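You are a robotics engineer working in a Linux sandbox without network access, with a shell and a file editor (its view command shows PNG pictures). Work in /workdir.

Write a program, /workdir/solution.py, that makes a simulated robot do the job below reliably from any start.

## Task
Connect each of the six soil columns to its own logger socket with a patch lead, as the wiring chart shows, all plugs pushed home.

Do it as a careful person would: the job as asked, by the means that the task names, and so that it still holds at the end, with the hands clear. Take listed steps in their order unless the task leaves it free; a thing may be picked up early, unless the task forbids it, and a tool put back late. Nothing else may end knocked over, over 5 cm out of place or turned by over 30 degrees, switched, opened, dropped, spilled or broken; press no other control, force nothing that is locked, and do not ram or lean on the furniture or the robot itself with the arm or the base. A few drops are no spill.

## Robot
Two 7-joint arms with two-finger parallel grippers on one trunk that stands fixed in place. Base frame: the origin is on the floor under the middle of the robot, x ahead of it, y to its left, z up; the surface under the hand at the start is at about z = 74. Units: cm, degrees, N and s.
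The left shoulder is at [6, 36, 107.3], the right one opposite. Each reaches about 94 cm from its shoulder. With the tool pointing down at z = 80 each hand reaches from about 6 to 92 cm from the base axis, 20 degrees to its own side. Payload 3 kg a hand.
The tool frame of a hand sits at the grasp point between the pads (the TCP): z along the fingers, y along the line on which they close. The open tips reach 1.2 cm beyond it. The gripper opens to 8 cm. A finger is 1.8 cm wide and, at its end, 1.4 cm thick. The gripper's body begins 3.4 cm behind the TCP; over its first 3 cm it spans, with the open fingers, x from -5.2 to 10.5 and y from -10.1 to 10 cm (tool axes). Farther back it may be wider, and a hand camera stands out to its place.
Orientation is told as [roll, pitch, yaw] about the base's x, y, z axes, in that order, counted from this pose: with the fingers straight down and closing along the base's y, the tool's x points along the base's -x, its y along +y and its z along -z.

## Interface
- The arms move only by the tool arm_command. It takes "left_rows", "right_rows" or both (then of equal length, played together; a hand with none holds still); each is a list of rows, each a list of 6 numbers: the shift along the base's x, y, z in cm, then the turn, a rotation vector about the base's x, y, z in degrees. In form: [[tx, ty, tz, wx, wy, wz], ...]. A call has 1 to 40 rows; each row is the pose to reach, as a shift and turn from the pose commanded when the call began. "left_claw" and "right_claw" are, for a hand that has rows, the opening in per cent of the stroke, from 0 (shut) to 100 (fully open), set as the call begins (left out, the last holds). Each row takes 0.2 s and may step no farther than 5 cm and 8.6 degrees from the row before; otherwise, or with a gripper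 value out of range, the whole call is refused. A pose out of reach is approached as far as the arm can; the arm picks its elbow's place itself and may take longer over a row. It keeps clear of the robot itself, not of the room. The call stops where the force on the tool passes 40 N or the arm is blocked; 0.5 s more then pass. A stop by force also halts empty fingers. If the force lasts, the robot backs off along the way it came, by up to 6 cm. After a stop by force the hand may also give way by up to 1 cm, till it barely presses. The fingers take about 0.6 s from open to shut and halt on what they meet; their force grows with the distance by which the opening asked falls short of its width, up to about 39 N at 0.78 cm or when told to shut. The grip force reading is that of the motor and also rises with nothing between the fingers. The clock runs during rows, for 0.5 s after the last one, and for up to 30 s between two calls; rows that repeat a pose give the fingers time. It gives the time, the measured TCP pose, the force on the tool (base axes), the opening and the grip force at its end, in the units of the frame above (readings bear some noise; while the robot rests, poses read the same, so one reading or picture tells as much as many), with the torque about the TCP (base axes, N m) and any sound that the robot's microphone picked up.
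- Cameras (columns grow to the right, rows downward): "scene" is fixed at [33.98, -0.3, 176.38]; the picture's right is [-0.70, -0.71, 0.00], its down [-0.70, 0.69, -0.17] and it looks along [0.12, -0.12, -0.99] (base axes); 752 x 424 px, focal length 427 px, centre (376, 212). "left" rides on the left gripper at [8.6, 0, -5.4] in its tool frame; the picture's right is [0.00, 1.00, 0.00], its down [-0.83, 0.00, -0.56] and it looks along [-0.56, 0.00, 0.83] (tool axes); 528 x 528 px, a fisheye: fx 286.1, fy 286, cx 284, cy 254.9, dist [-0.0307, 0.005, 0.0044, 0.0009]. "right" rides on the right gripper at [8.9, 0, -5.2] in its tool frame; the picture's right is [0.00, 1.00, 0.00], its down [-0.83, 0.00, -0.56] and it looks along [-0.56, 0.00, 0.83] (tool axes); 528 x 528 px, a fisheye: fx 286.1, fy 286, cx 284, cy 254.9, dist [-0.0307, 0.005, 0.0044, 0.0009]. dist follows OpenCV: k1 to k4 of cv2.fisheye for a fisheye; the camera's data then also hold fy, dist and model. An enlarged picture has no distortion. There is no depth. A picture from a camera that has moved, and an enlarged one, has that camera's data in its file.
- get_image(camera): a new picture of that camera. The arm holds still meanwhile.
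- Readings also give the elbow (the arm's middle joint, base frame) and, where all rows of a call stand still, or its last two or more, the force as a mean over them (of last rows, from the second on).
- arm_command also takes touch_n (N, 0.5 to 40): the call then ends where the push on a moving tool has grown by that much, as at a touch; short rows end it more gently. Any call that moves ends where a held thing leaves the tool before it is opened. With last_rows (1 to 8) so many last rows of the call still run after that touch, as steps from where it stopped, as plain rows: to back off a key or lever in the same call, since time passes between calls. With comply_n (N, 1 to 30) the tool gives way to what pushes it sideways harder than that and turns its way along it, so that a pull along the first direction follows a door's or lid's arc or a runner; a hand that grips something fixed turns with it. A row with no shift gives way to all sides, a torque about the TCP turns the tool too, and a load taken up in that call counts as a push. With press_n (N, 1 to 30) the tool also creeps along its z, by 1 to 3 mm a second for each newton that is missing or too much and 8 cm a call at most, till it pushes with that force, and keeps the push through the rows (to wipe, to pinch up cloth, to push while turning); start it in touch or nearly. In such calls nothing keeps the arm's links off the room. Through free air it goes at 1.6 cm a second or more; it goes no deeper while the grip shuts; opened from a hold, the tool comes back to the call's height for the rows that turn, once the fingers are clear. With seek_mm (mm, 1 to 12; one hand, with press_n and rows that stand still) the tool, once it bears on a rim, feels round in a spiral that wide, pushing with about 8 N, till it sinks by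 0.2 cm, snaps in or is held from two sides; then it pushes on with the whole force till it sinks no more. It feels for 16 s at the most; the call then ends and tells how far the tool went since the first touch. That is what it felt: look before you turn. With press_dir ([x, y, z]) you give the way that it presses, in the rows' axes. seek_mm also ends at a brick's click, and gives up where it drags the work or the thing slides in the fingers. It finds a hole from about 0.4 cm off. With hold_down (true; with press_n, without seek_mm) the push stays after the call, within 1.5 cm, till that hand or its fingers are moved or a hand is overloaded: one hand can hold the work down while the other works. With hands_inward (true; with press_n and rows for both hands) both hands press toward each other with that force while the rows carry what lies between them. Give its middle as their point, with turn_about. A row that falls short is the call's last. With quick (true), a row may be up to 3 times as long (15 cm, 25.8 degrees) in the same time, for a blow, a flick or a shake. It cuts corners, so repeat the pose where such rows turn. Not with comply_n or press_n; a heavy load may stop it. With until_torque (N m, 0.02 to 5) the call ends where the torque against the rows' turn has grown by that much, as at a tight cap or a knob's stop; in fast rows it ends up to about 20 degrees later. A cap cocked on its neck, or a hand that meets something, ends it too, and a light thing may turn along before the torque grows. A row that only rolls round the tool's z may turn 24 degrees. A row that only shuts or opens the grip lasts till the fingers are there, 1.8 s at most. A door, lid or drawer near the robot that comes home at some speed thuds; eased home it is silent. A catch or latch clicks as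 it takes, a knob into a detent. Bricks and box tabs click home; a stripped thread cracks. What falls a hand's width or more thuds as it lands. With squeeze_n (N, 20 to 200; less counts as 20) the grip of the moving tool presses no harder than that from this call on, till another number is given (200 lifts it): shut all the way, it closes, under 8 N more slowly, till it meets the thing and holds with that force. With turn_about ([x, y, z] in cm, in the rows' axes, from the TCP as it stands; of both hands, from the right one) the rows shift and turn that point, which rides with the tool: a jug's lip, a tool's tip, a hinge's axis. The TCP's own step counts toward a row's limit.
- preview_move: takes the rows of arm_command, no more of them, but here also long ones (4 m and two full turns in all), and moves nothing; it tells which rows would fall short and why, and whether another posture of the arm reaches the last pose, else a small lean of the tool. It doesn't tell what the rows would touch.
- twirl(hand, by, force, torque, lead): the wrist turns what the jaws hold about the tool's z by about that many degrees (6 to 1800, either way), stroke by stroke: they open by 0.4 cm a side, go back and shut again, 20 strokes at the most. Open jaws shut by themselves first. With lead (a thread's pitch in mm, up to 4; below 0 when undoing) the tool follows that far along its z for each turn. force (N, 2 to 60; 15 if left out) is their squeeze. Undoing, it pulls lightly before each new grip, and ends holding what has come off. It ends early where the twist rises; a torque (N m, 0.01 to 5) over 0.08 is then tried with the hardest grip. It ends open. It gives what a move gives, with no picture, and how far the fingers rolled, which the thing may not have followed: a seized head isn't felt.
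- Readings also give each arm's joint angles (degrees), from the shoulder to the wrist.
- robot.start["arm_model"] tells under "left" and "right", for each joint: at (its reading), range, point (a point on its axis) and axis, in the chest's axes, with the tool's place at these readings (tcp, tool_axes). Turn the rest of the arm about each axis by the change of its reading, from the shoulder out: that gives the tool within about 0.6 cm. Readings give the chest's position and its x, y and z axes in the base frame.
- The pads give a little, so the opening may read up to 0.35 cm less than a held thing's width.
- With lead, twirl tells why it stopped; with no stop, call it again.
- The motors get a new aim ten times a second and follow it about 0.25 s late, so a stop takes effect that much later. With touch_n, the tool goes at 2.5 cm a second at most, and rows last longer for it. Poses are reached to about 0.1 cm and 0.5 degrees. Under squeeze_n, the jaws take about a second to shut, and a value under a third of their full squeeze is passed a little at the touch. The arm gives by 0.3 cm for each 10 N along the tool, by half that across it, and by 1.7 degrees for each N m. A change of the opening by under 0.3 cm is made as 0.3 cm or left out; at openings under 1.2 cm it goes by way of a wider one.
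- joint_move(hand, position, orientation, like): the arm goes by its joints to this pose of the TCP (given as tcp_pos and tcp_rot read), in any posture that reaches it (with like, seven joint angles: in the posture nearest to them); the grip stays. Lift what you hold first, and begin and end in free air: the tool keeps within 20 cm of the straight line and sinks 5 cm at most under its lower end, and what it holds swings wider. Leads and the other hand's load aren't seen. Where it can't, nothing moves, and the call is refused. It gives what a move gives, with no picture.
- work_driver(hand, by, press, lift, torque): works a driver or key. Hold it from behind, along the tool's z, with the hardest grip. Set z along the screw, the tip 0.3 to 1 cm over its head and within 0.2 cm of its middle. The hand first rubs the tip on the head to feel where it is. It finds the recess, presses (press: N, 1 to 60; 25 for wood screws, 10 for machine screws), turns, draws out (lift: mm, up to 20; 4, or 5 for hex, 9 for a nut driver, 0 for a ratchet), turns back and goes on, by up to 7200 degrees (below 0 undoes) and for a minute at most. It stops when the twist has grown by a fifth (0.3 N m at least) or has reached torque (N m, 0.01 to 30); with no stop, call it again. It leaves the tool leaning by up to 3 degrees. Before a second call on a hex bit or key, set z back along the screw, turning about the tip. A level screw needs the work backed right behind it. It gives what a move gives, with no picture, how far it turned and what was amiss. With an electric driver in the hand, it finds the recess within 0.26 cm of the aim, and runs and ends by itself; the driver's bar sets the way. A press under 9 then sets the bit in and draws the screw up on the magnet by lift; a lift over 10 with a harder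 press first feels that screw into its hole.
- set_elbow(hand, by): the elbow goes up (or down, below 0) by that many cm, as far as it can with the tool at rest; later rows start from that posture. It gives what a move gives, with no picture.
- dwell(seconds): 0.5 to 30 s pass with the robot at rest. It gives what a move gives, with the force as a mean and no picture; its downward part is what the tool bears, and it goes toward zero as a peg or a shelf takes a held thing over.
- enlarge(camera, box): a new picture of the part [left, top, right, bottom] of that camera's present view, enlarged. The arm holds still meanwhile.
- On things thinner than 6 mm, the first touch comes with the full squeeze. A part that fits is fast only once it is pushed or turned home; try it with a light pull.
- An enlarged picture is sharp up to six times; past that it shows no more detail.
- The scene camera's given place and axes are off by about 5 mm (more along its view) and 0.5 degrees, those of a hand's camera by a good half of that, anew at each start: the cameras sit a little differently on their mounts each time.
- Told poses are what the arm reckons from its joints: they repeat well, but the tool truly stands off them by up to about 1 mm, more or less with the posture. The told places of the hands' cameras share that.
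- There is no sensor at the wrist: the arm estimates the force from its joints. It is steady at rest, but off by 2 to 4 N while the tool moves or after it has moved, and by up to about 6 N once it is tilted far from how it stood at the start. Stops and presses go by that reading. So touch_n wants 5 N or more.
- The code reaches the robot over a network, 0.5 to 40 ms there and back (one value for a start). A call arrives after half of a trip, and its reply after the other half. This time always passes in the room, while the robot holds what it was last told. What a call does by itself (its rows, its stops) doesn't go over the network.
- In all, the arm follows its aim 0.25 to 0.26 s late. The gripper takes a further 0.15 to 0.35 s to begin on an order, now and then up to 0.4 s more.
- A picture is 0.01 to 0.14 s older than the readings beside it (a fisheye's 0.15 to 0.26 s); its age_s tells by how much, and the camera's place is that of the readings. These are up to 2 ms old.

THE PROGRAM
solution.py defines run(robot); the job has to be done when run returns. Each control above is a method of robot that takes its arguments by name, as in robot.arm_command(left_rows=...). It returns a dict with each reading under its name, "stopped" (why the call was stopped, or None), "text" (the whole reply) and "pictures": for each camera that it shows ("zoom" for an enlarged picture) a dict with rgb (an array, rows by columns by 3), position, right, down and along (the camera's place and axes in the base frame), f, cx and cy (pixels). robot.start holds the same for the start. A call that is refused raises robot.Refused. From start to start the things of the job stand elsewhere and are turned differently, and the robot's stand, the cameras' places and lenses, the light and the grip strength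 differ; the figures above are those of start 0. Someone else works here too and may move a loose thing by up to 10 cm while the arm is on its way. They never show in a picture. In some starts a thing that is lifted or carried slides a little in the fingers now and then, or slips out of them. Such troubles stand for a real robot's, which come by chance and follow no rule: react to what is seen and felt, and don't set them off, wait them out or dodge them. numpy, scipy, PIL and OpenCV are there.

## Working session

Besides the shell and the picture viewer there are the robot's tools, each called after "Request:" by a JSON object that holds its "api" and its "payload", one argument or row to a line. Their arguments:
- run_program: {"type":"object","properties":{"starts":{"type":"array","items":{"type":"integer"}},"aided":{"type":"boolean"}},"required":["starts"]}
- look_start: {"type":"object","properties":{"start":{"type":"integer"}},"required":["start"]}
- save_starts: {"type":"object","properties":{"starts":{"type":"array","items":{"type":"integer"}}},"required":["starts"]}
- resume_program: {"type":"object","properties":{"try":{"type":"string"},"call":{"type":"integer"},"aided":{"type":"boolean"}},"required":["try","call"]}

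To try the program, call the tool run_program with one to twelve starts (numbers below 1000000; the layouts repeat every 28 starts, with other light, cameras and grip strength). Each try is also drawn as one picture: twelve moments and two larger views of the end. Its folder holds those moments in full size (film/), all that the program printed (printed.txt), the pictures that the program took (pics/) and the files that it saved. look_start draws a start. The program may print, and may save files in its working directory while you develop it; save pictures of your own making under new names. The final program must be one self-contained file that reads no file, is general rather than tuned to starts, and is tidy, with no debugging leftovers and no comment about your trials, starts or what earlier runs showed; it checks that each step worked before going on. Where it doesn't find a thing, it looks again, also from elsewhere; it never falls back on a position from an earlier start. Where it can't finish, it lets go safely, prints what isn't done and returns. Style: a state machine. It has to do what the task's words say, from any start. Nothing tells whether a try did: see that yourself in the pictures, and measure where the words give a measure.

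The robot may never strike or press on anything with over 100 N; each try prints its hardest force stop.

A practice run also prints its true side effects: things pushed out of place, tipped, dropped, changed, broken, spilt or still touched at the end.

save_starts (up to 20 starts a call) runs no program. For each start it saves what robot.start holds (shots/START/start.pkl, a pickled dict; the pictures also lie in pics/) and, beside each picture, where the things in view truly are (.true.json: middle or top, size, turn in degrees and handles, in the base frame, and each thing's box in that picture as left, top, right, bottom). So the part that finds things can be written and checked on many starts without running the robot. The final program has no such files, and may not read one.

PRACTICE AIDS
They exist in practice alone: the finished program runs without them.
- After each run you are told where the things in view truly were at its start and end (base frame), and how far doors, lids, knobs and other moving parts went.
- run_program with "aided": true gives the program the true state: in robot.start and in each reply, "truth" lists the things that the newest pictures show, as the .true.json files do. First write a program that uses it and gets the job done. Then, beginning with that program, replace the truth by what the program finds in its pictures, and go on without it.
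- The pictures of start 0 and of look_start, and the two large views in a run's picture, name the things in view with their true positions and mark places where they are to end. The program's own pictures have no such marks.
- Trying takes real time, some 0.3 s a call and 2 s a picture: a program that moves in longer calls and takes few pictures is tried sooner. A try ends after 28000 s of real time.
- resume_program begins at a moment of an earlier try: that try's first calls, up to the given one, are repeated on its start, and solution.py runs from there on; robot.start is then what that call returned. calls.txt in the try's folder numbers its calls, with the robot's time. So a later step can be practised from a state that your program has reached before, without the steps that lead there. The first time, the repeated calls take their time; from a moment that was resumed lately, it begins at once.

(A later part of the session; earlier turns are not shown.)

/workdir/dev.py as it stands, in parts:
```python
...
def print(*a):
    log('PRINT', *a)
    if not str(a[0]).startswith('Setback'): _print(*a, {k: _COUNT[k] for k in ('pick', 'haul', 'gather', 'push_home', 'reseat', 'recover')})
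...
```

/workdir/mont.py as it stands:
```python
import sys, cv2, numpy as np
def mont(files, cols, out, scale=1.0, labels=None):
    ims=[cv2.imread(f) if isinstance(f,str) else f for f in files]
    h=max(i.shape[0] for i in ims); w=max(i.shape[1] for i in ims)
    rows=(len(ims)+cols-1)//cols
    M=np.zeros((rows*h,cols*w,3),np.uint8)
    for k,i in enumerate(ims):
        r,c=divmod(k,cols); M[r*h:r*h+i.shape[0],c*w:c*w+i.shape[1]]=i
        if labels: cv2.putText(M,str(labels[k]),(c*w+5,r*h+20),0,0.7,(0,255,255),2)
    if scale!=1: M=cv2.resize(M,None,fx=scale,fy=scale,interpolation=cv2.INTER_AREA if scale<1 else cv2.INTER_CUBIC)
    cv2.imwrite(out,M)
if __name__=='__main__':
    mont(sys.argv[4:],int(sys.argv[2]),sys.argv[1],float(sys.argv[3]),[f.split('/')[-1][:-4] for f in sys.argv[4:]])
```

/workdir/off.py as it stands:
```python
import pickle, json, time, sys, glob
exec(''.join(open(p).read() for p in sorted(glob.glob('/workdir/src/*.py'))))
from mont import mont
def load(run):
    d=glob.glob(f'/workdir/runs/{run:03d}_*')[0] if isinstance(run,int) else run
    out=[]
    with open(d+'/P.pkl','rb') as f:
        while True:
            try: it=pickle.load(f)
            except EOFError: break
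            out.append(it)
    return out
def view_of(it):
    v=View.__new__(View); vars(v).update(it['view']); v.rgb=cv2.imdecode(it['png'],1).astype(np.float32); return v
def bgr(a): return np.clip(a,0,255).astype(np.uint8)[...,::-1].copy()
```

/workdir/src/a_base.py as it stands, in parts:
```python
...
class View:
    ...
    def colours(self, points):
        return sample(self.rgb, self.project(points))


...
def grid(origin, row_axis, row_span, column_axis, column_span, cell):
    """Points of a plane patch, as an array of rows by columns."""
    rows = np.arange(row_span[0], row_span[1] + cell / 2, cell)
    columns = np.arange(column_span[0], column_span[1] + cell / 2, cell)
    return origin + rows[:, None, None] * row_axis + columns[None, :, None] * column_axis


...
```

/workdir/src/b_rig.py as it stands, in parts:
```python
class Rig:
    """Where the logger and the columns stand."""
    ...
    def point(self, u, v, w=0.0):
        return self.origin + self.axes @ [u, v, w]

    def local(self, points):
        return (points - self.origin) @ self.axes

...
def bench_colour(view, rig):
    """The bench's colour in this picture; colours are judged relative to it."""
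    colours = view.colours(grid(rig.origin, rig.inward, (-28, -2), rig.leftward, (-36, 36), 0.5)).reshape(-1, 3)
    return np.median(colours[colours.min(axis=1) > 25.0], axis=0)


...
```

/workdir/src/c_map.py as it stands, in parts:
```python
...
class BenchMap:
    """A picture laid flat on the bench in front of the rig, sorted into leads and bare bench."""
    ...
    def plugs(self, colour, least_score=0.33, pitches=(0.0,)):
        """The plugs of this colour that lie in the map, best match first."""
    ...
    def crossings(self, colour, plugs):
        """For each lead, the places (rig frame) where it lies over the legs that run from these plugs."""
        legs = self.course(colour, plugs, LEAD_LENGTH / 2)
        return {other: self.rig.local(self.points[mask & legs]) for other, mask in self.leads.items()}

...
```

Request:
{"api": "run_program", "payload": {
  "starts": [124,126,127,128,129,130,131,132,133,135,136,138]
}}

```text
start 124: the program ran to its end; ended at 1362 s after 493 calls; force stops 0; side effects: none; picture: runs/028_start124/film.png
truly, at the start (base frame, cm): red patch lead middle [53.5, 16.2, 74.3]; red jack plug middle [51.4, 1.6, 74.6], turned 88.0 degrees; red jack plug middle [55.4, 1.6, 74.6], turned 85.0 degrees; yellow patch lead middle [45.5, -33.1, 74.3]; yellow jack plug middle [45.3, -18.3, 74.6], turned 108.0 degrees; yellow jack plug middle [49.3, -18.8, 74.6], turned 52.0 degrees; green patch lead middle [54.5, 4.2, 74.3]; green jack plug middle [50.7, -10.3, 74.6], turned 149.0 degrees; green jack plug middle [54.6, -9.4, 74.6], turned 60.0 degrees; blue patch lead middle [55.2, -41.2, 74.4]; blue jack plug middle [53.0, -25.9, 74.6], turned 89.0 degrees; blue jack plug middle [56.6, -27.4, 74.8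], turned -3.0 degrees; purple patch lead middle [67.9, 14.7, 74.3]; purple jack plug middle [63.8, 1.0, 74.6], turned 88.0 degrees; purple jack plug middle [67.6, -0.3, 74.6], turned 71.0 degrees; orange patch lead middle [59.9, -28.7, 74.3]
truly, at the end (base frame, cm): red patch lead middle [60.2, -5.7, 76.3]; red jack plug middle [70.9, -17.6, 78.5], turned -89.0 degrees; red jack plug middle [70.9, 6.0, 78.5], turned 128.0 degrees; yellow patch lead middle [58.1, -30.3, 76.1]; yellow jack plug middle [70.9, -38.5, 78.5], turned -65.0 degrees; yellow jack plug middle [70.8, -21.3, 78.5], turned -148.0 degrees; green patch lead middle [58.5, 6.8, 76.4]; green jack plug middle [70.9, 14.5, 78.5], turned -94.0 degrees; green jack plug middle [70.9, -2.8, 78.5], turned -77.0 degrees; blue patch lead middle [57.9, -18.9, 75.9]; blue jack plug middle [70.9, -6.5, 78.5], turned -57.0 degrees; blue jack plug middle [70.8, -30.0, 78.5], turned -61.0 degrees; purple patch lead middle [59.3, 6.1, 75.9]; purple jack plug middle [70.9, -10.1, 78.5], turned -115.0 degrees; purple jack plug middle [70.9, 23.0, 78.5], turned 173.0 degrees; orange patch lead middle [59.2, -30.4, 76.4]
All six columns are connected. {'pick': 14, 'haul': 6, 'gather': 0, 'push_home': 12, 'reseat': 0, 'recover': 2}

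start 126: the program ran to its end; ended at 1153 s after 424 calls; force stops 0; side effects: none; picture: runs/028_start126/film.png
truly, at the start (base frame, cm): red patch lead middle [48.5, 19.4, 74.2]; red jack plug middle [51.2, 4.9, 74.6], turned -176.0 degrees; red jack plug middle [55.0, 6.2, 74.6], turned 172.0 degrees; yellow patch lead middle [47.9, -25.4, 74.2]; yellow jack plug middle [49.2, -10.7, 74.6], turned 5.0 degrees; yellow jack plug middle [53.1, -11.6, 74.6], turned 6.0 degrees; green patch lead middle [59.4, 10.1, 74.3]; green jack plug middle [59.0, -4.8, 74.6], turned 34.0 degrees; green jack plug middle [62.9, -4.0, 74.6], turned -14.0 degrees; blue patch lead middle [63.8, -31.1, 74.3]; blue jack plug middle [57.6, -17.7, 74.6], turned 96.0 degrees; blue jack plug middle [61.4, -16.5, 74.6], turned 113.0 degrees; purple patch lead middle [65.1, 13.9, 74.3]; purple jack plug middle [69.2, -0.6, 74.6], turned 89.0 degrees; purple jack plug middle [72.3, 1.6, 74.6], turned -3.0 degrees; orange patch lead middle [73.1, -41.0, 74.5]
truly, at the end (base frame, cm): red patch lead middle [62.0, 6.0, 76.1]; red jack plug middle [75.9, -2.8, 78.5], turned -50.0 degrees; red jack plug middle [75.9, 14.5, 78.5], turned -118.0 degrees; yellow patch lead middle [62.0, -30.0, 76.1]; yellow jack plug middle [75.9, -21.3, 78.6], turned -179.0 degrees; yellow jack plug middle [75.9, -38.5, 78.5], turned 75.0 degrees; green patch lead middle [67.2, 6.3, 76.4]; green jack plug middle [75.9, -10.2, 78.5], turned 120.0 degrees; green jack plug middle [75.8, 23.0, 78.5], turned 33.0 degrees; blue patch lead middle [62.9, -18.0, 75.8]; blue jack plug middle [75.9, -6.5, 78.5], turned -60.0 degrees; blue jack plug middle [75.9, -30.0, 78.5], turned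 24.0 degrees; purple patch lead middle [63.9, -1.8, 76.2]; purple jack plug middle [75.9, -17.6, 78.5], turned -100.0 degrees; purple jack plug middle [75.9, 6.0, 78.5], turned -103.0 degrees; orange patch lead middle [64.0, -30.4, 76.2]
All six columns are connected. {'pick': 13, 'haul': 3, 'gather': 0, 'push_home': 12, 'reseat': 0, 'recover': 1}

start 127: the program ran to its end; ended at 1137 s after 422 calls; force stops 0; side effects: none; picture: runs/028_start127/film.png
truly, at the start (base frame, cm): red patch lead middle [48.3, 8.6, 74.3]; red jack plug middle [46.0, -6.4, 74.6], turned 137.0 degrees; red jack plug middle [49.8, -5.5, 74.6], turned -139.0 degrees; yellow patch lead middle [52.0, -45.9, 74.3]; yellow jack plug middle [51.3, -31.2, 74.6], turned 110.0 degrees; yellow jack plug middle [55.3, -31.5, 74.6], turned 54.0 degrees; green patch lead middle [53.5, 10.9, 74.3]; green jack plug middle [54.9, -3.2, 74.6], turned -97.0 degrees; green jack plug middle [58.1, -3.5, 74.6], turned 108.0 degrees; blue patch lead middle [44.9, -28.9, 74.2]; blue jack plug middle [51.4, -15.6, 74.6], turned -22.0 degrees; blue jack plug middle [54.7, -17.9, 74.6], turned -14.0 degrees; purple patch lead middle [64.5, 2.3, 74.3]; purple jack plug middle [62.1, -12.3, 74.6], turned 120.0 degrees; purple jack plug middle [66.1, -12.4, 74.6], turned 63.0 degrees; orange patch lead middle [64.4, -47.5, 74.3]
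truly, at the end (base frame, cm): red patch lead middle [57.0, 1.0, 76.1]; red jack plug middle [70.9, -7.8, 78.5], turned -31.0 degrees; red jack plug middle [70.9, 9.5, 78.5], turned -107.0 degrees; yellow patch lead middle [57.8, -23.3, 75.8]; yellow jack plug middle [70.9, -11.5, 78.5], turned -36.0 degrees; yellow jack plug middle [70.9, -35.0, 78.5], turned -1.0 degrees; green patch lead middle [57.6, -10.4, 76.0]; green jack plug middle [70.8, -22.5, 78.5], turned -143.0 degrees; green jack plug middle [70.9, 1.0, 78.5], turned -119.0 degrees; blue patch lead middle [57.0, -35.5, 76.1]; blue jack plug middle [70.9, -26.2, 78.5], turned -124.0 degrees; blue jack plug middle [70.8, -43.5, 78.5], turned 10.0 degrees; purple patch lead middle [59.2, 1.4, 76.2]; purple jack plug middle [70.9, -15.1, 78.5], turned -37.0 degrees; purple jack plug middle [70.9, 18.0, 78.5], turned 145.0 degrees; orange patch lead middle [59.3, -35.4, 76.1]
All six columns are connected. {'pick': 12, 'haul': 3, 'gather': 0, 'push_home': 13, 'reseat': 1, 'recover': 0}

start 128: the program ran to its end; ended at 1265 s after 451 calls; force stops 0; side effects: none; picture: runs/028_start128/film.png
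truly, at the start (base frame, cm): red patch lead middle [46.1, 2.6, 74.3]; red jack plug middle [43.5, -11.9, 74.6], turned 79.0 degrees; red jack plug middle [47.5, -12.1, 74.6], turned 72.0 degrees; yellow patch lead middle [47.9, -37.6, 74.4]; yellow jack plug middle [43.5, -23.4, 74.6], turned -48.0 degrees; yellow jack plug middle [46.4, -23.3, 74.6], turned -75.0 degrees; green patch lead middle [56.9, 11.5, 74.3]; green jack plug middle [55.9, -3.2, 74.6], turned 101.0 degrees; green jack plug middle [59.8, -3.0, 74.6], turned 146.0 degrees; blue patch lead middle [49.2, -34.7, 74.3]; blue jack plug middle [51.9, -20.3, 74.6], turned 17.0 degrees; blue jack plug middle [55.6, -21.5, 74.6], turned 10.0 degrees; purple patch lead middle [62.8, -1.3, 74.3]; purple jack plug middle [56.4, -14.5, 74.6], turned 77.0 degrees; purple jack plug middle [60.2, -15.8, 74.6], turned 63.0 degrees; orange patch lead middle [61.5, -36.8, 74.3]
truly, at the end (base frame, cm): red patch lead middle [57.0, 1.0, 76.1]; red jack plug middle [70.9, -7.7, 78.5], turned -16.0 degrees; red jack plug middle [70.9, 9.5, 78.5], turned -109.0 degrees; yellow patch lead middle [59.3, -35.5, 76.2]; yellow jack plug middle [70.8, -18.9, 78.5], turned -137.0 degrees; yellow jack plug middle [70.9, -52.0, 78.5], turned 36.0 degrees; green patch lead middle [59.3, 1.5, 76.1]; green jack plug middle [70.9, -15.1, 78.5], turned -74.0 degrees; green jack plug middle [70.9, 18.0, 78.5], turned -125.0 degrees; blue patch lead middle [57.0, -35.1, 76.1]; blue jack plug middle [70.9, -26.2, 78.5], turned 163.0 degrees; blue jack plug middle [70.9, -43.5, 78.5], turned 54.0 degrees; purple patch lead middle [61.8, -11.1, 76.1]; purple jack plug middle [70.9, -22.5, 78.5], turned -83.0 degrees; purple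 jack plug middle [70.8, 1.0, 78.5], turned -113.0 degrees; orange patch lead middle [57.6, -23.5, 76.0]
All six columns are connected. {'pick': 12, 'haul': 4, 'gather': 0, 'push_home': 13, 'reseat': 1, 'recover': 0}

start 129: the program ran to its end; ended at 1138 s after 419 calls; force stops 0; side effects: none; picture: runs/028_start129/film.png
truly, at the start (base frame, cm): red patch lead middle [41.3, 6.0, 74.3]; red jack plug middle [41.1, -8.8, 74.6], turned 100.0 degrees; red jack plug middle [45.1, -8.2, 74.6], turned -106.0 degrees; yellow patch lead middle [44.7, -46.2, 74.3]; yellow jack plug middle [38.6, -32.7, 74.6], turned 121.0 degrees; yellow jack plug middle [42.5, -31.6, 74.6], turned 170.0 degrees; green patch lead middle [45.2, -1.1, 74.3]; green jack plug middle [45.9, -15.9, 74.6], turned 78.0 degrees; green jack plug middle [49.9, -15.1, 74.6], turned -21.0 degrees; blue patch lead middle [41.8, -39.3, 74.6]; blue jack plug middle [47.5, -25.9, 74.6], turned -122.0 degrees; blue jack plug middle [50.9, -27.9, 74.6], turned 60.0 degrees; purple patch lead middle [54.7, -2.5, 74.3]; purple jack plug middle [60.5, -16.1, 74.6], turned 139.0 degrees; purple jack plug middle [63.9, -14.1, 74.6], turned 106.0 degrees; orange patch lead middle [55.3, -42.6, 74.3]
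truly, at the end (base frame, cm): red patch lead middle [52.0, 1.0, 76.1]; red jack plug middle [65.9, -7.8, 78.5], turned -28.0 degrees; red jack plug middle [65.9, 9.5, 78.5], turned -107.0 degrees; yellow patch lead middle [52.0, -35.1, 76.1]; yellow jack plug middle [65.9, -26.3, 78.5], turned 158.0 degrees; yellow jack plug middle [65.9, -43.5, 78.5], turned 62.0 degrees; green patch lead middle [54.4, 1.5, 76.1]; green jack plug middle [65.9, -15.2, 78.5], turned -85.0 degrees; green jack plug middle [65.9, 18.0, 78.5], turned -104.0 degrees; blue patch lead middle [52.5, -23.7, 76.1]; blue jack plug middle [65.8, -11.5, 78.5], turned -66.0 degrees; blue jack plug middle [65.9, -35.0, 78.5], turned -5.0 degrees; purple patch lead middle [55.2, -10.8, 76.0]; purple jack plug middle [65.9, 1.0, 78.5], turned 140.0 degrees; purple jack plug middle [65.9, -22.5, 78.5], turned -100.0 degrees; orange patch lead middle [54.4, -36.0, 76.0]
All six columns are connected. {'pick': 12, 'haul': 4, 'gather': 0, 'push_home': 12, 'reseat': 0, 'recover': 1}

start 130: the program ran to its end; ended at 1098 s after 415 calls; force stops 0; side effects: none; picture: runs/028_start130/film.png
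truly, at the start (base frame, cm): red patch lead middle [46.0, 21.4, 74.3]; red jack plug middle [44.2, 6.7, 74.6], turned 82.0 degrees; red jack plug middle [48.2, 6.8, 74.6], turned 75.0 degrees; yellow patch lead middle [57.3, -25.8, 75.1]; yellow jack plug middle [54.9, -11.1, 74.8], turned 0.0 degrees; yellow jack plug middle [58.3, -11.4, 74.6], turned 0.0 degrees; green patch lead middle [51.5, 28.4, 74.3]; green jack plug middle [50.6, 13.6, 74.6], turned 101.0 degrees; green jack plug middle [54.6, 13.9, 74.6], turned 137.0 degrees; blue patch lead middle [52.5, -14.7, 74.3]; blue jack plug middle [49.1, 0.0, 74.6], turned 23.0 degrees; blue jack plug middle [53.3, -0.4, 74.6], turned 13.0 degrees; purple patch lead middle [69.0, 33.2, 74.3]; purple jack plug middle [65.5, 19.3, 74.6], turned 90.0 degrees; purple jack plug middle [69.3, 18.2, 74.6], turned 73.0 degrees; orange patch lead middle [61.1, -27.2, 74.3]
truly, at the end (base frame, cm): red patch lead middle [57.0, 21.0, 76.2]; red jack plug middle [70.9, 12.2, 78.5], turned -13.0 degrees; red jack plug middle [70.9, 29.5, 78.5], turned 167.0 degrees; yellow patch lead middle [57.8, -3.9, 75.9]; yellow jack plug middle [70.9, 8.5, 78.5], turned -79.0 degrees; yellow jack plug middle [70.9, -15.0, 78.5], turned 15.0 degrees; green patch lead middle [57.7, 9.6, 76.0]; green jack plug middle [70.9, -2.6, 78.5], turned -100.0 degrees; green jack plug middle [70.9, 21.0, 78.5], turned -116.0 degrees; blue patch lead middle [57.0, -15.2, 76.2]; blue jack plug middle [70.9, -6.3, 78.5], turned -160.0 degrees; blue jack plug middle [70.9, -23.5, 78.5], turned -76.0 degrees; purple patch lead middle [59.4, 22.0, 76.5]; purple jack plug middle [70.9, 38.0, 78.5], turned 40.0 degrees; purple jack plug middle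 [70.9, 4.8, 78.5], turned 140.0 degrees; orange patch lead middle [59.3, -15.5, 76.2]
All six columns are connected. {'pick': 12, 'haul': 3, 'gather': 0, 'push_home': 12, 'reseat': 0, 'recover': 0}

start 131: the program ran to its end; ended at 1113 s after 426 calls; force stops 0; side effects: none; picture: runs/028_start131/film.png
truly, at the start (base frame, cm): red patch lead middle [46.3, 16.3, 74.3]; red jack plug middle [43.0, 1.9, 74.6], turned 76.0 degrees; red jack plug middle [47.0, 1.6, 74.6], turned 69.0 degrees; yellow patch lead middle [54.3, -39.7, 74.3]; yellow jack plug middle [50.8, -25.3, 74.6], turned 106.0 degrees; yellow jack plug middle [54.8, -24.9, 74.6], turned 91.0 degrees; green patch lead middle [55.8, 13.9, 74.3]; green jack plug middle [53.5, -0.8, 74.6], turned 167.0 degrees; green jack plug middle [57.5, -0.7, 74.6], turned 130.0 degrees; blue patch lead middle [53.2, -22.6, 74.4]; blue jack plug middle [53.3, -7.9, 74.6], turned 71.0 degrees; blue jack plug middle [57.3, -8.5, 74.6], turned 91.0 degrees; purple patch lead middle [61.3, 20.3, 74.3]; purple jack plug middle [64.7, 6.7, 74.6], turned -50.0 degrees; purple jack plug middle [68.8, 6.9, 74.6], turned 107.0 degrees; orange patch lead middle [67.8, -19.4, 74.3]
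truly, at the end (base frame, cm): red patch lead middle [57.0, 11.0, 76.1]; red jack plug middle [70.9, 2.2, 78.5], turned -27.0 degrees; red jack plug middle [70.9, 19.5, 78.5], turned -167.0 degrees; yellow patch lead middle [57.0, -25.0, 76.1]; yellow jack plug middle [70.9, -16.3, 78.5], turned -151.0 degrees; yellow jack plug middle [70.9, -33.5, 78.5], turned -79.0 degrees; green patch lead middle [59.3, 11.4, 76.2]; green jack plug middle [70.9, -5.2, 78.5], turned -45.0 degrees; green jack plug middle [70.9, 28.0, 78.5], turned -104.0 degrees; blue patch lead middle [62.6, -25.6, 76.4]; blue jack plug middle [70.9, -42.0, 78.5], turned 58.0 degrees; blue jack plug middle [70.9, -8.9, 78.5], turned -73.0 degrees; purple patch lead middle [57.6, 0.0, 75.9]; purple jack plug middle [70.8, -12.6, 78.5], turned -104.0 degrees; purple jack plug middle [70.9, 11.0, 78.5], turned -115.0 degrees; orange patch lead middle [57.7, -13.4, 75.9]
All six columns are connected. {'pick': 12, 'haul': 4, 'gather': 0, 'push_home': 12, 'reseat': 0, 'recover': 1}

start 132: the program ran to its end; ended at 1171 s after 451 calls; force stops 1, the hardest at 40 N; side effects: none; picture: runs/028_start132/film.png
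truly, at the start (base frame, cm): red patch lead middle [44.6, 16.4, 75.4]; red jack plug middle [43.1, 1.5, 74.6], turned 177.0 degrees; red jack plug middle [47.4, 2.5, 74.6], turned -174.0 degrees; yellow patch lead middle [40.1, -20.6, 73.6]; yellow jack plug middle [45.0, -6.7, 74.6], turned -63.0 degrees; yellow jack plug middle [48.5, -8.5, 74.6], turned -40.0 degrees; green patch lead middle [52.5, 15.0, 74.3]; green jack plug middle [52.7, 0.4, 74.6], turned -65.0 degrees; green jack plug middle [56.5, 0.8, 74.6], turned 116.0 degrees; blue patch lead middle [60.6, -26.0, 74.4]; blue jack plug middle [53.8, -12.9, 74.6], turned 47.0 degrees; blue jack plug middle [57.4, -11.7, 74.6], turned -28.0 degrees; purple patch lead middle [64.8, 28.4, 74.3]; purple jack plug middle [66.4, 13.7, 74.6], turned 135.0 degrees; purple jack plug middle [70.2, 14.7, 74.6], turned 79.0 degrees; orange patch lead middle [65.5, -30.2, 74.3]
truly, at the end (base frame, cm): red patch lead middle [57.0, 16.0, 76.4]; red jack plug middle [70.9, 7.2, 78.5], turned -110.0 degrees; red jack plug middle [70.9, 24.5, 78.5], turned -90.0 degrees; yellow patch lead middle [58.1, -19.9, 76.2]; yellow jack plug middle [70.9, -28.5, 78.5], turned 49.0 degrees; yellow jack plug middle [70.9, -11.3, 78.5], turned -97.0 degrees; green patch lead middle [57.8, 4.3, 75.8]; green jack plug middle [70.9, -7.6, 78.5], turned -151.0 degrees; green jack plug middle [70.9, 16.0, 78.5], turned -115.0 degrees; blue patch lead middle [57.6, -8.6, 75.9]; blue jack plug middle [70.9, 3.5, 78.5], turned -20.0 degrees; blue jack plug middle [70.9, -20.0, 78.5], turned -25.0 degrees; purple patch lead middle [59.3, 16.4, 76.1]; purple jack plug middle [70.9, -0.2, 78.5], turned 175.0 degrees; purple jack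 plug middle [70.9, 33.0, 78.5], turned -129.0 degrees; orange patch lead middle [59.3, -20.5, 76.2]
All six columns are connected. {'pick': 14, 'haul': 5, 'gather': 0, 'push_home': 12, 'reseat': 0, 'recover': 3}

start 133: the program ran to its end; ended at 1210 s after 434 calls; force stops 0; side effects: none; picture: runs/028_start133/film.png
truly, at the start (base frame, cm): red patch lead middle [52.1, 30.9, 74.3]; red jack plug middle [48.7, 16.6, 74.6], turned 75.0 degrees; red jack plug middle [52.6, 16.2, 74.6], turned 68.0 degrees; yellow patch lead middle [50.9, -9.7, 74.3]; yellow jack plug middle [49.1, 5.0, 74.6], turned 114.0 degrees; yellow jack plug middle [53.1, 4.9, 74.6], turned 58.0 degrees; green patch lead middle [62.4, 34.1, 74.3]; green jack plug middle [58.8, 19.7, 74.6], turned 91.0 degrees; green jack plug middle [62.8, 19.3, 74.6], turned 126.0 degrees; blue patch lead middle [66.2, -26.8, 74.3]; blue jack plug middle [58.5, -14.2, 74.6], turned 118.0 degrees; blue jack plug middle [62.2, -12.6, 74.6], turned -119.0 degrees; purple patch lead middle [74.7, 28.1, 74.3]; purple jack plug middle [70.9, 15.0, 74.6], turned -45.0 degrees; purple jack plug middle [74.4, 13.1, 74.6], turned 86.0 degrees; orange patch lead middle [63.6, -18.3, 74.6]
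truly, at the end (base frame, cm): red patch lead middle [63.3, 21.0, 76.4]; red jack plug middle [75.9, 29.5, 78.5], turned 174.0 degrees; red jack plug middle [75.9, 12.2, 78.5], turned -33.0 degrees; yellow patch lead middle [62.0, -15.0, 76.1]; yellow jack plug middle [75.9, -6.3, 78.5], turned -57.0 degrees; yellow jack plug middle [75.9, -23.5, 78.5], turned -18.0 degrees; green patch lead middle [64.4, 13.4, 75.8]; green jack plug middle [75.9, -2.5, 78.5], turned -93.0 degrees; green jack plug middle [75.9, 21.0, 78.5], turned -98.0 degrees; blue patch lead middle [64.3, -15.4, 76.1]; blue jack plug middle [75.9, 1.1, 78.5], turned -29.0 degrees; blue jack plug middle [75.9, -32.0, 78.5], turned 41.0 degrees; purple patch lead middle [67.7, 21.1, 76.7]; purple jack plug middle [75.9, 4.8, 78.5], turned -91.0 degrees; purple jack plug middle [75.9, 38.0, 78.5], turned 89.0 degrees; orange patch lead middle [62.7, -2.8, 75.8]
All six columns are connected. {'pick': 12, 'haul': 5, 'gather': 0, 'push_home': 12, 'reseat': 0, 'recover': 0}

start 135: the program ran to its end; ended at 1431 s after 571 calls; force stops 0; side effects: wj red lead a on the floor; wj red lead b on the floor; picture: runs/028_start135/film.png
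truly, at the start (base frame, cm): red patch lead middle [60.8, 9.1, 74.4]; red jack plug middle [50.5, -1.4, 74.6], turned 22.0 degrees; red jack plug middle [53.7, -3.8, 74.6], turned 37.0 degrees; yellow patch lead middle [51.2, -39.2, 74.3]; yellow jack plug middle [51.4, -24.4, 74.6], turned 107.0 degrees; yellow jack plug middle [55.3, -25.0, 74.6], turned 51.0 degrees; green patch lead middle [58.1, 10.1, 74.4]; green jack plug middle [58.7, -4.6, 74.6], turned -78.0 degrees; green jack plug middle [62.6, -3.9, 74.6], turned 136.0 degrees; blue patch lead middle [59.5, -25.8, 74.3]; blue jack plug middle [56.1, -11.5, 74.6], turned 86.0 degrees; blue jack plug middle [60.1, -11.1, 74.6], turned 99.0 degrees; purple patch lead middle [76.2, 16.7, 77.3]; purple jack plug middle [69.4, 5.6, 74.6], turned -106.0 degrees; purple jack plug middle [72.7, 3.4, 74.6], turned -123.0 degrees; orange patch lead middle [71.9, -38.3, 74.3]
truly, at the end (base frame, cm): red patch lead middle [45.5, -8.0, 0.4]; red jack plug middle [30.2, -10.6, 0.6], turned 158.0 degrees; red jack plug middle [33.7, 3.5, 0.6], turned 134.0 degrees; yellow patch lead middle [62.1, -30.6, 76.1]; yellow jack plug middle [75.9, -21.2, 78.5], turned -124.0 degrees; yellow jack plug middle [75.9, -38.5, 78.5], turned -79.0 degrees; green patch lead middle [64.3, 6.5, 76.2]; green jack plug middle [75.9, -10.2, 78.5], turned -34.0 degrees; green jack plug middle [75.9, 23.0, 78.5], turned -162.0 degrees; blue patch lead middle [62.9, -18.6, 75.6]; blue jack plug middle [75.9, -6.5, 78.5], turned -49.0 degrees; blue jack plug middle [75.9, -30.0, 78.5], turned 1.0 degrees; purple patch lead middle [68.3, -8.0, 76.3]; purple jack plug middle [75.9, 6.0, 78.5], turned -97.0 degrees; purple jack plug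 middle [75.9, -17.5, 78.5], turned -121.0 degrees; orange patch lead middle [64.4, -30.6, 76.1]
Not connected: columns [2] from the left. {'pick': 12, 'haul': 15, 'gather': 0, 'push_home': 10, 'reseat': 0, 'recover': 12}

start 136: the program ran to its end; ended at 1237 s after 442 calls; force stops 0; side effects: none; picture: runs/028_start136/film.png
truly, at the start (base frame, cm): red patch lead middle [49.2, 7.9, 74.3]; red jack plug middle [46.2, -6.5, 74.6], turned 77.0 degrees; red jack plug middle [50.2, -6.8, 74.6], turned 70.0 degrees; yellow patch lead middle [51.1, -43.1, 74.3]; yellow jack plug middle [46.5, -29.1, 74.6], turned 125.0 degrees; yellow jack plug middle [50.4, -28.4, 74.6], turned 71.0 degrees; green patch lead middle [57.0, 16.0, 74.4]; green jack plug middle [54.7, 1.6, 74.6], turned -171.0 degrees; green jack plug middle [58.7, 1.2, 74.6], turned -97.0 degrees; blue patch lead middle [54.7, -36.4, 74.3]; blue jack plug middle [51.5, -21.7, 74.6], turned 113.0 degrees; blue jack plug middle [55.5, -22.4, 74.6], turned 23.0 degrees; purple patch lead middle [61.6, 7.2, 74.3]; purple jack plug middle [64.2, -8.0, 74.6], turned 113.0 degrees; purple jack plug middle [67.5, -5.4, 74.6], turned -20.0 degrees; orange patch lead middle [65.2, -43.8, 74.3]
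truly, at the end (base frame, cm): red patch lead middle [57.0, 6.0, 76.1]; red jack plug middle [70.8, -2.8, 78.5], turned 11.0 degrees; red jack plug middle [70.9, 14.5, 78.5], turned -94.0 degrees; yellow patch lead middle [56.9, -30.0, 76.1]; yellow jack plug middle [70.9, -21.3, 78.5], turned -172.0 degrees; yellow jack plug middle [70.9, -38.5, 78.5], turned -79.0 degrees; green patch lead middle [57.8, -5.7, 75.7]; green jack plug middle [70.9, -17.6, 78.5], turned 125.0 degrees; green jack plug middle [70.9, 6.0, 78.5], turned 163.0 degrees; blue patch lead middle [57.9, -19.5, 76.0]; blue jack plug middle [70.9, -6.5, 78.5], turned -61.0 degrees; blue jack plug middle [70.9, -30.0, 78.5], turned 28.0 degrees; purple patch lead middle [59.3, 6.4, 76.1]; purple jack plug middle [70.9, -10.2, 78.5], turned -116.0 degrees; purple jack plug middle [70.9, 23.0, 78.5], turned -126.0 degrees; orange patch lead middle [59.4, -30.6, 76.2]
All six columns are connected. {'pick': 12, 'haul': 5, 'gather': 1, 'push_home': 12, 'reseat': 0, 'recover': 0}

start 138: the program ran to its end; ended at 1188 s after 437 calls; force stops 0; side effects: none; picture: runs/028_start138/film.png
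truly, at the start (base frame, cm): red patch lead middle [49.0, 15.9, 74.4]; red jack plug middle [47.9, 1.2, 74.6], turned 160.0 degrees; red jack plug middle [51.8, 1.5, 74.6], turned -88.0 degrees; yellow patch lead middle [48.1, -40.2, 74.2]; yellow jack plug middle [51.6, -25.9, 74.6], turned -13.0 degrees; yellow jack plug middle [55.3, -27.4, 74.6], turned -15.0 degrees; green patch lead middle [54.0, 6.4, 74.3]; green jack plug middle [56.4, -8.2, 74.6], turned 107.0 degrees; green jack plug middle [60.3, -6.9, 74.6], turned 144.0 degrees; blue patch lead middle [58.6, -29.7, 74.3]; blue jack plug middle [53.7, -15.6, 74.6], turned 121.0 degrees; blue jack plug middle [57.7, -15.4, 74.6], turned 72.0 degrees; purple patch lead middle [71.5, 6.7, 74.3]; purple jack plug middle [70.8, -8.1, 74.6], turned 126.0 degrees; purple jack plug middle [74.8, -7.7, 74.6], turned 70.0 degrees; orange patch lead middle [70.0, -33.5, 74.3]
truly, at the end (base frame, cm): red patch lead middle [64.5, 6.5, 76.0]; red jack plug middle [75.9, -10.1, 78.5], turned -112.0 degrees; red jack plug middle [75.9, 23.0, 78.5], turned 136.0 degrees; yellow patch lead middle [62.1, -29.7, 75.9]; yellow jack plug middle [75.9, -21.3, 78.5], turned 66.0 degrees; yellow jack plug middle [75.9, -38.5, 78.5], turned 74.0 degrees; green patch lead middle [63.3, 5.6, 76.5]; green jack plug middle [75.9, 14.5, 78.5], turned -114.0 degrees; green jack plug middle [75.9, -2.8, 78.5], turned 46.0 degrees; blue patch lead middle [63.0, -19.1, 75.7]; blue jack plug middle [75.9, -6.5, 78.5], turned 31.0 degrees; blue jack plug middle [75.9, -30.0, 78.5], turned 55.0 degrees; purple patch lead middle [65.7, -3.8, 76.8]; purple jack plug middle [75.9, -17.6, 78.5], turned -88.0 degrees; purple jack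 plug middle [75.8, 6.0, 78.5], turned 134.0 degrees; orange patch lead middle [64.5, -30.7, 76.1]
All six columns are connected. {'pick': 13, 'haul': 5, 'gather': 0, 'push_home': 12, 'reseat': 0, 'recover': 1}
```

```bash
cd /workdir && cp -r src src_run028 && python3 st.py 028_start135 028_start132 028_start124| cut -c1-220; cat sh2.py lg.py
```

```text
##### 028_start135

@37 pick bl9 (-17,1,94°,.72) ff ok
@60 pick bl1 (-20,-7,84°,.70) f ok
@84 haul or11 [66,-25,102°] [70,-24,102°]  r L27 h0.2
@101 pick or11 (-18,-22,105°,.88) ff ok
@124 pick or3 (-24,-24,110°,.82) f ok
@148 haul ye10 [56,-24,90°] [55,-20,69°] ff r L30 h0.2
@165 pick ye10 (-17,-2,93°,.88) ff ok
@188 pick ye5 (-22,-3,87°,.88) f ok
@215 haul pu8 [70,6,-122°] [73,4,-122°]  l L5 h0.7
@234 pick pu8 (-19,18,-132°,.84) f !!239 the fingers met something on the way down
@245 pick pu8 (-19,18,-133°,.84) f ok
@271 haul pu4 [75,5,-33°]  l L5 h0.5 !!280 the fingers met something on the way down
@286 haul pu4 [75,5,-26°]  l L13 h0.8 SNAG301
@311 pick pu4 (-20,3,-101°,.90) f !!316 the fingers met something on the way down
@322 pick pu4 (-21,2,-109°,.84) f ok
@349 haul gr6 [60,-4,-71°] [63,-4,-89°] ff l L27 h0.2 THUD363
@368 pick gr6 (-17,17,-98°,.83) ff ok
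@391 pick gr2 (-26,21,-89°,.86) f ok
@424 haul re7   !!431 there is no place to take the red cable
@441 haul re7   !!448 there is no place to take the red cable
@458 haul re7   !!465 there is no place to take the red cable
@475 haul re7   !!482 there is no place to take the red cable
@492 haul re7   !!499 there is no place to take the red cable
@510 haul re7   !!517 there is no place to take the red cable
@527 haul re7   !!534 there is no place to take the red cable
@544 haul re7   !!551 there is no place to take the red cable
@561 haul re7   !!568 there is no place to take the red cable
##### 028_start132

@37 pick gr8 (-15,3,-80°,.81) ff ok
@61 pick gr4 (-19,7,-73°,.89) f ok
@85 haul pu6 [70,15,-75°] [66,14,-73°]  l L27 h0.2
@102 pick pu6 (-16,19,-117°,.84) ff ok
@125 pick pu2 (-22,25,-81°,.86) f ok
@149 pick re7 (-25,4,-74°,.83) ff ok
@172 pick re0 (-28,4,-100°,.83) f ok
@197 haul bl9 [54,-13,112°] [58,-12,108°] ff r L26 h0.7 !!206 the fingers met something on the way down
@212 pick bl9 (-14,-10,109°,.49) ff ok
@235 pick bl1 (-18,-11,69°,.57) f ok
@264 haul or11 [64,-16,89°] [68,-16,93°]  r L27 h0.3
@281 pick or11 (-17,-20,106°,.73) ff ok
@304 pick or3 (-24,-23,83°,.71) f ok
@328 haul ye10 [50,-9,61°] [45,-7,63°] ff r L5
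@328 pick ye10 (-22,-7,61°,.74) ff FORCE336 !!336 the right hand did not get to [ 46.8 -12.6  76.9]
@342 pick ye10 (-27,-5,63°,.70) ff ok
@365 pick ye5 (-23,-7,58°,.58) f !!372 the fingers closed to 0.27 cm, not on the yellow plug alone
@383 haul ye5 [49,-9,104°] C r L8 h0.2
@402 pick ye5 (-17,-6,87°,.77) f ok
##### 028_start124

@37 pick re8 (-17,14,-88°,.88) ff ok
@62 pick re4 (-21,12,-76°,.89) f !!70 the fingers met something on the way down
@76 pick re4 (-22,11,-78°,.86) f !!82 the fingers met something on the way down
@90 haul re4 [50,-0,-80°] f l L5 h0.3
@108 pick re4 (-26,6,-103°,.85) f ok
@137 haul pu6 [64,1,-101°] [68,-0,-101°]  l L26 h0.3
@155 pick pu6 (-20,18,-130°,.86) ff ok
@178 pick pu2 (-26,25,-100°,.78) f ok
@202 haul gr7 [51,-10,-87°] [55,-9,-79°] ff l L28 h0.2
@219 pick gr7 (-18,8,-35°,.80) ff ok
@245 pick gr0 (-21,11,-70°,.88) f ok
@270 pick bl9 (-16,-16,102°,.67) ff ok
@294 pick bl1 (-19,-11,66°,.77) f ok
@318 haul or11 [60,-15,77°] [64,-15,77°]  r L28 h0.3
@335 pick or11 (-18,2,103°,.81) ff ok
@360 pick or3 (-25,-1,93°,.82) f ok
@384 haul ye10 [49,-19,76°] [45,-19,81°] ff r L29 h0.5
@401 pick ye10 (-19,0,87°,.85) f ok
@424 haul ye5 [60,-10,80°]  r L6 h1.8
@442 pick ye5 (-21,4,103°,.83) f ok
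from off import *
# sh2.py cols scale RUN:n,n,n RUN:n ... (upper part of the overviews)
ims=[];names=[]
for a in sys.argv[3:]:
    r,ns=a.split(':'); P={p['n']:p for p in load('runs/'+r)}
    for n in map(int,ns.split(',')):
        n=max(k for k in P if k<=n); im=bgr(view_of(P[n]).rgb)
        ims.append(cv2.resize(im[20:440] if im.shape[0]==528 else im,(528,420))); names.append(f'{r[-2:]}:{n}')
mont(ims,int(sys.argv[1]),'v/a.png',float(sys.argv[2]),names)
import sys,re
d,a,b=sys.argv[1],int(sys.argv[2]),int(sys.argv[3]); n=0
for l in open(f'runs/{d}/log.txt'):
    m=re.match(r'#(\d+)',l)
    if m: n=int(m.group(1))
    if a<=n<=b:
        l=re.sub(r"\{'touch_n': ([\d.]+)\}",r'T\1',l.rstrip()); l=re.sub(r'\s+',' ',l); l=re.sub(r"'head pan[^']*'(, )?",'',l).replace('[]',''); print(l[:210])
```

```bash
cd /workdir && python3 lg.py 028_start135 346 367; grep -n "pic . overview" runs/028_start135/log.txt | cut -d' ' -f1 | cut -d: -f2 | tr '\n' ' '; python3 sh2.py 3 0.8 028_start135:35,215,245,271,286,311,322,349,368
```

```text
#346 t971 r shortfall<inspect<release n4 -> [ 71.92 -17.55 92.02] y0.2 t0.1 F [ 0.2 -0.5 -1.8] gap 2.3 
#347 pic r shortfall<inspect<release
 shortfall 0.13
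== survey green socket 6 plug ([-21.3, 2.5, 0.6], -109.00, 0.84)
#348 t974 r retire<overview<survey n10 -> [ 62.94 1.27 100. ] y0.1 t-15.0 F [ 0.1 -0.4 -0.8] gap 2.3 
#349 pic r overview<survey
 loose_plugs (([59.52, -4.26, 74.6], -71.00, 0.91, 0.00), ([62.72, -3.65, 74.6], -89.00, 0.85, 0.00))
 is_covered False
 is_covered False
 is_hemmed_in True
== haul green socket 6 plug ([-14.2, 8.33, 0.6], -89.00, 0.85)
 is_hemmed_in True
 choose_cable_grip (left, ([56.03, 20.95, 75.18], 8.36, 0.00), 1.40, ([56.03, 20.95, 74.6], -171.64, 26.90), -78.45, True)
#350 t979 r retire<park<use n19 -> [ 39.96 -50.05 107.96] y0.3 t-0.2 F [ 1. 0.4 -0.4] gap 2.3 
#351 straighten r [24, -44, -41, 148, -29, 71, 2] -> [-23, -32, 0, 149, 0, 64, -23]
 choose_laying ([54.66, 6.01, 74.6], ([52.6, -1.72, 104.0], -18.12, 0.00), ([61.35, 31.13, 76.58], -18.12, 0.00))
#352 t985 l locate_cable<haul n12 gap>1.4 -> [55.38 25.37 91.95] y8.3 t-0.0 F [-1.6 1.9 -0.2] gap 1.38 
#353 t989 l locate_cable<haul n5 T10.0 gap>1.4 -> [55.39 25.46 83.2 ] y8.2 t-0.0 F [-1.1 1.8 1. ] gap 1.38 
#354 pic l close_map<locate_cable<haul
#355 t992 l locate_cable<haul n7 gap>1.4 -> [56. 20.84 92.05] y8.8 t-0.0 F [-2. 1.6 0.8] gap 1.38 
#356 t996 l locate_cable<haul n5 T10.0 gap>1.4 -> [56.06 21.04 83.16] y8.3 t-0.0 F [-1.2 1.7 1.2] gap 1.38 
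#357 pic l close_map<locate_cable<haul
 locate_cable [56.02, 21.2, 74.2]
#358 t999 l grasp<haul n4 T10.0 -> [55.97 21.16 78.19] y8.3 t-0.0 F [-0.6 1.6 0.7] gap 1.38 
#359 t1001 l grasp<haul n8 T7.0 -> [56.03 21.2 75.61] y8.3 t-0.2 F [-1.2 -0.4 1.9] gap 1.38 
#360 t1003 l grasp<haul n7 T7.0 -> [56.07 21.22 75.23] y8.3 t-0.0 F [-1.2 0.7 2.6] gap 1.38 
#361 t1005 l set_gap<grasp<haul n6 gap>0.0 -> [56.07 21.22 75.23] y8.3 t-0.0 F [-1.2 0.8 1.1] gap 0.23 
#362 t1027 l haul n16 T10.0 -> [ 52.54 -1.67 103.99] y-18.1 t0.1 F [-1. 2. 0.5] gap 0.23 
#363 t1045 l haul n13 T10.0 -> [61.33 31.07 76.58] y-18.1 t-0.0 F [-2. 0.3 1.3] gap 0.23 ['heard: thud, thud']
#364 t1048 l set_gap<let_go<haul n6 gap>8.0 -> [61.33 31.07 76.58] y-18.1 t-0.0 F [-1.9 0.3 1.2] gap 8.0 
#365 t1053 l hover<let_go<haul n5 T10.0 -> [61.38 31.09 86.19] y-18.1 t-0.0 F [-1.6 1. -1.8] gap 8.0 
#366 pic l snagged_finger<let_go<haul
 snagged_finger 0
== survey green socket 6 plug ([-14.2, 8.33, 0.6], -89.00, 0.85)
#367 t1056 l retire<overview<survey n12 -> [ 62.92 5.99 100.03] y-0.1 t-14.9 F [-1.7 2. 0.4] gap 8.0 
#32 #35 #37 #60 #84 #101 #124 #148 #165 #188 #215 #234 #245 #269 #271 #286 #311 #322 #349 #368 #391 #416 #419 #422 #424 #434 #436 #439 #441 #451 #453 #456 #458 #468 #470 #473 #475 #485 #487 #490 #492 #502 #504 #508 #510 #520 #522 #525 #527 #537 #539 #542 #544 #554 #556 #559 #561 
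```

View /workdir/v/a.png

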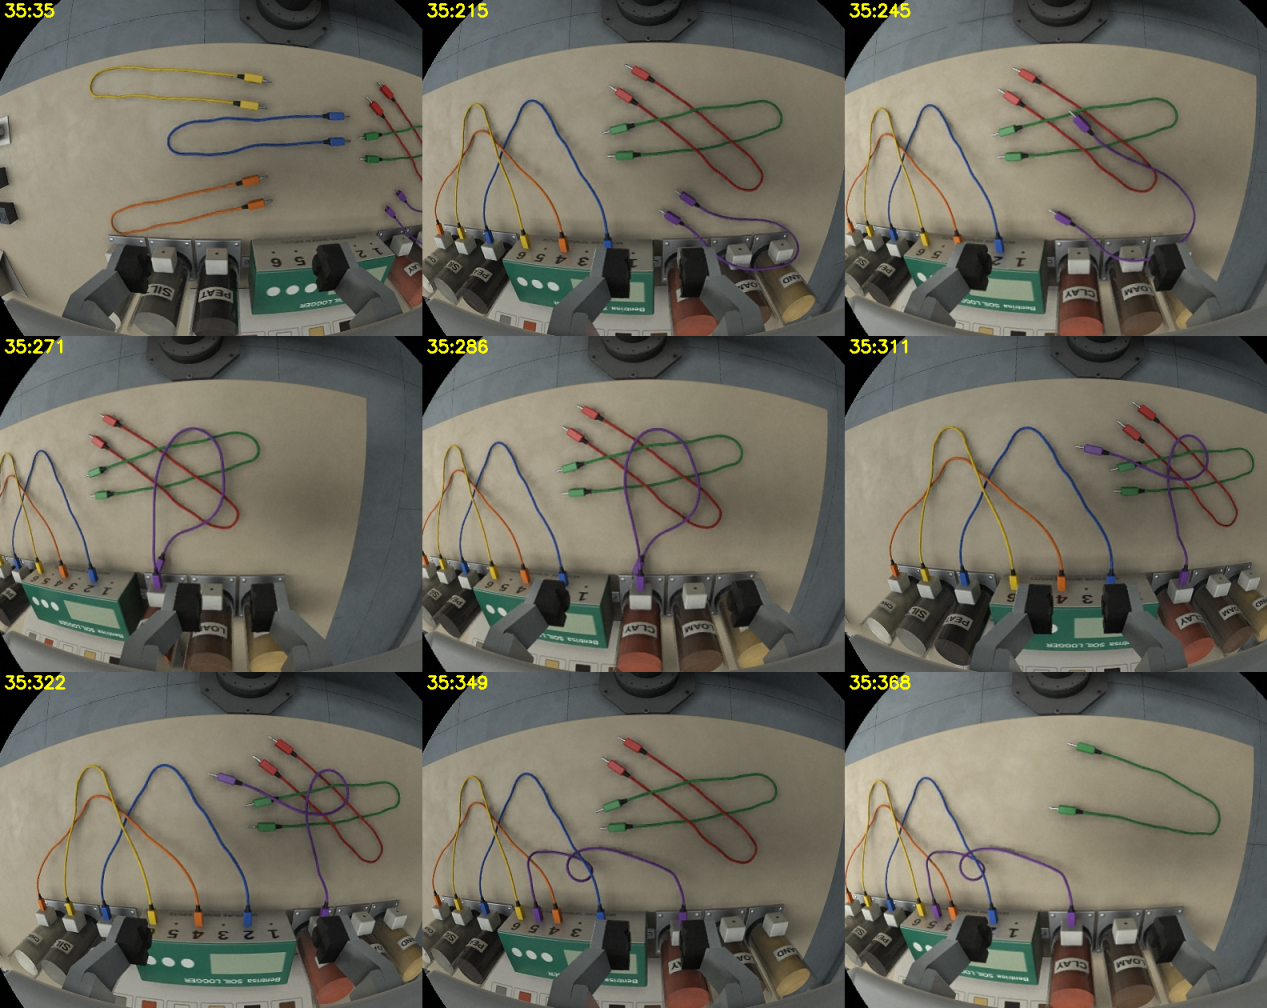

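```bash
cd /workdir && cat off.py; grep -n order_leads runs/028_start135/log.txt; cat > t44.py <<'E'
from off import *
P={p['n']:p for p in load('runs/028_start135')}
ims=[]
for n in (32,215,349):
    p=P[n]; v=view_of(p); rig=Rig(*p['note']['rig']); w=bench_colour(v,rig)
    b=BenchMap(v,rig,w,(-33,0.3),(-20,52),0.1)
    pl={c:b.plugs(c)[:2] for c in ('red','green','purple')}
    for c in pl:
        print(n,c,[np.round(rig.local(x.xyz)[:2],1).tolist() for x in pl[c]],{o:np.round(x[:,:2],1).tolist() if o!=c else len(x) for o,x in b.crossings(c,pl[c]).items() if len(x)})
    im=bgr(v.colours(grid(rig.point(0,0,0.6),rig.inward,(-28,-8),rig.leftward,(2,30),0.035)))
    ims.append(im)
cv2.imwrite('v/a.png',np.hstack([ims[0],ims[2]]))
E
python3 t44.py
```

```text
import pickle, json, time, sys, glob
exec(''.join(open(p).read() for p in sorted(glob.glob('/workdir/src/*.py'))))
from mont import mont
def load(run):
    d=glob.glob(f'/workdir/runs/{run:03d}_*')[0] if isinstance(run,int) else run
    out=[]
    with open(d+'/P.pkl','rb') as f:
        while True:
            try: it=pickle.load(f)
            except EOFError: break
            out.append(it)
    return out
def view_of(it):
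    v=View.__new__(View); vars(v).update(it['view']); v.rgb=cv2.imdecode(it['png'],1).astype(np.float32); return v
def bgr(a): return np.clip(a,0,255).astype(np.uint8)[...,::-1].copy()
45:   order_leads (blue, orange, yellow)
46:   order_leads (purple, green, red)
32 red [[-26.2, 10.7], [-23.0, 8.3]] {'red': 388, 'orange': [[-21.2, 18.1], [-20.8, 18.7], [-19.7, 12.8], [-19.7, 12.9], [-19.2, 13.4]], 'yellow': [[-20.9, 18.6], [-19.3, 13.3]], 'green': [[-21.0, 18.4], [-21.0, 18.5], [-19.5, 13.1], [-19.4, 13.2]]}
32 green [[-18.2, 7.5], [-14.2, 8.2]] {'red': [[-16.5, 24.3], [-16.4, 24.1], [-16.4, 24.2], [-15.2, 18.4], [-15.2, 18.5], [-15.2, 18.6]], 'orange': [[-16.5, 24.4], [-16.4, 24.0], [-15.2, 18.1], [-15.2, 18.2], [-15.2, 18.3], [-15.2, 18.7], [-15.2, 18.8]], 'green': 453}
32 purple [[-7.3, 17.7], [-3.9, 15.5]] {'purple': 254}
215 red [[-22.9, 8.4], [-26.1, 10.7]] {'red': 393, 'orange': [[-21.1, 18.2], [-20.7, 18.8], [-20.7, 18.9], [-19.6, 12.9], [-19.1, 13.5]], 'yellow': [[-19.5, 13.0]], 'green': [[-21.0, 18.4], [-21.0, 18.5], [-20.9, 18.6], [-19.4, 13.1], [-19.3, 13.2]]}
215 green [[-18.1, 7.6], [-14.1, 8.4]] {'red': [[-16.5, 24.1], [-16.5, 24.2], [-16.5, 24.3], [-16.5, 24.4], [-15.2, 18.8], [-15.1, 18.5], [-15.1, 18.6], [-15.1, 18.7]], 'orange': [[-16.5, 24.5], [-16.4, 24.0], [-15.1, 18.3], [-15.1, 18.4]], 'green': 455}
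215 purple [[-7.2, 17.9], [-3.9, 15.6]] {'purple': 256}
349 red [[-22.9, 8.4], [-26.1, 10.8]] {'red': 388, 'orange': [[-21.1, 18.3], [-19.5, 12.9], [-19.0, 13.5], [-16.4, 24.5], [-16.3, 24.7], [-15.2, 18.4]], 'yellow': [[-20.8, 18.8]], 'green': [[-21.0, 18.5], [-21.0, 18.6], [-20.9, 18.7], [-19.3, 13.1], [-19.2, 13.2]]}
349 green [[-17.4, 7.7], [-14.2, 8.3]] {'red': [[-16.5, 24.4], [-16.4, 24.3], [-15.1, 18.6], [-15.1, 18.7], [-15.1, 18.8]], 'orange': [[-16.5, 24.5], [-16.5, 24.6], [-16.4, 24.1], [-16.4, 24.2], [-15.1, 18.4], [-15.1, 18.5], [-15.1, 18.9], [-15.1, 19.0]], 'green': 452}
349 purple [] {}
```

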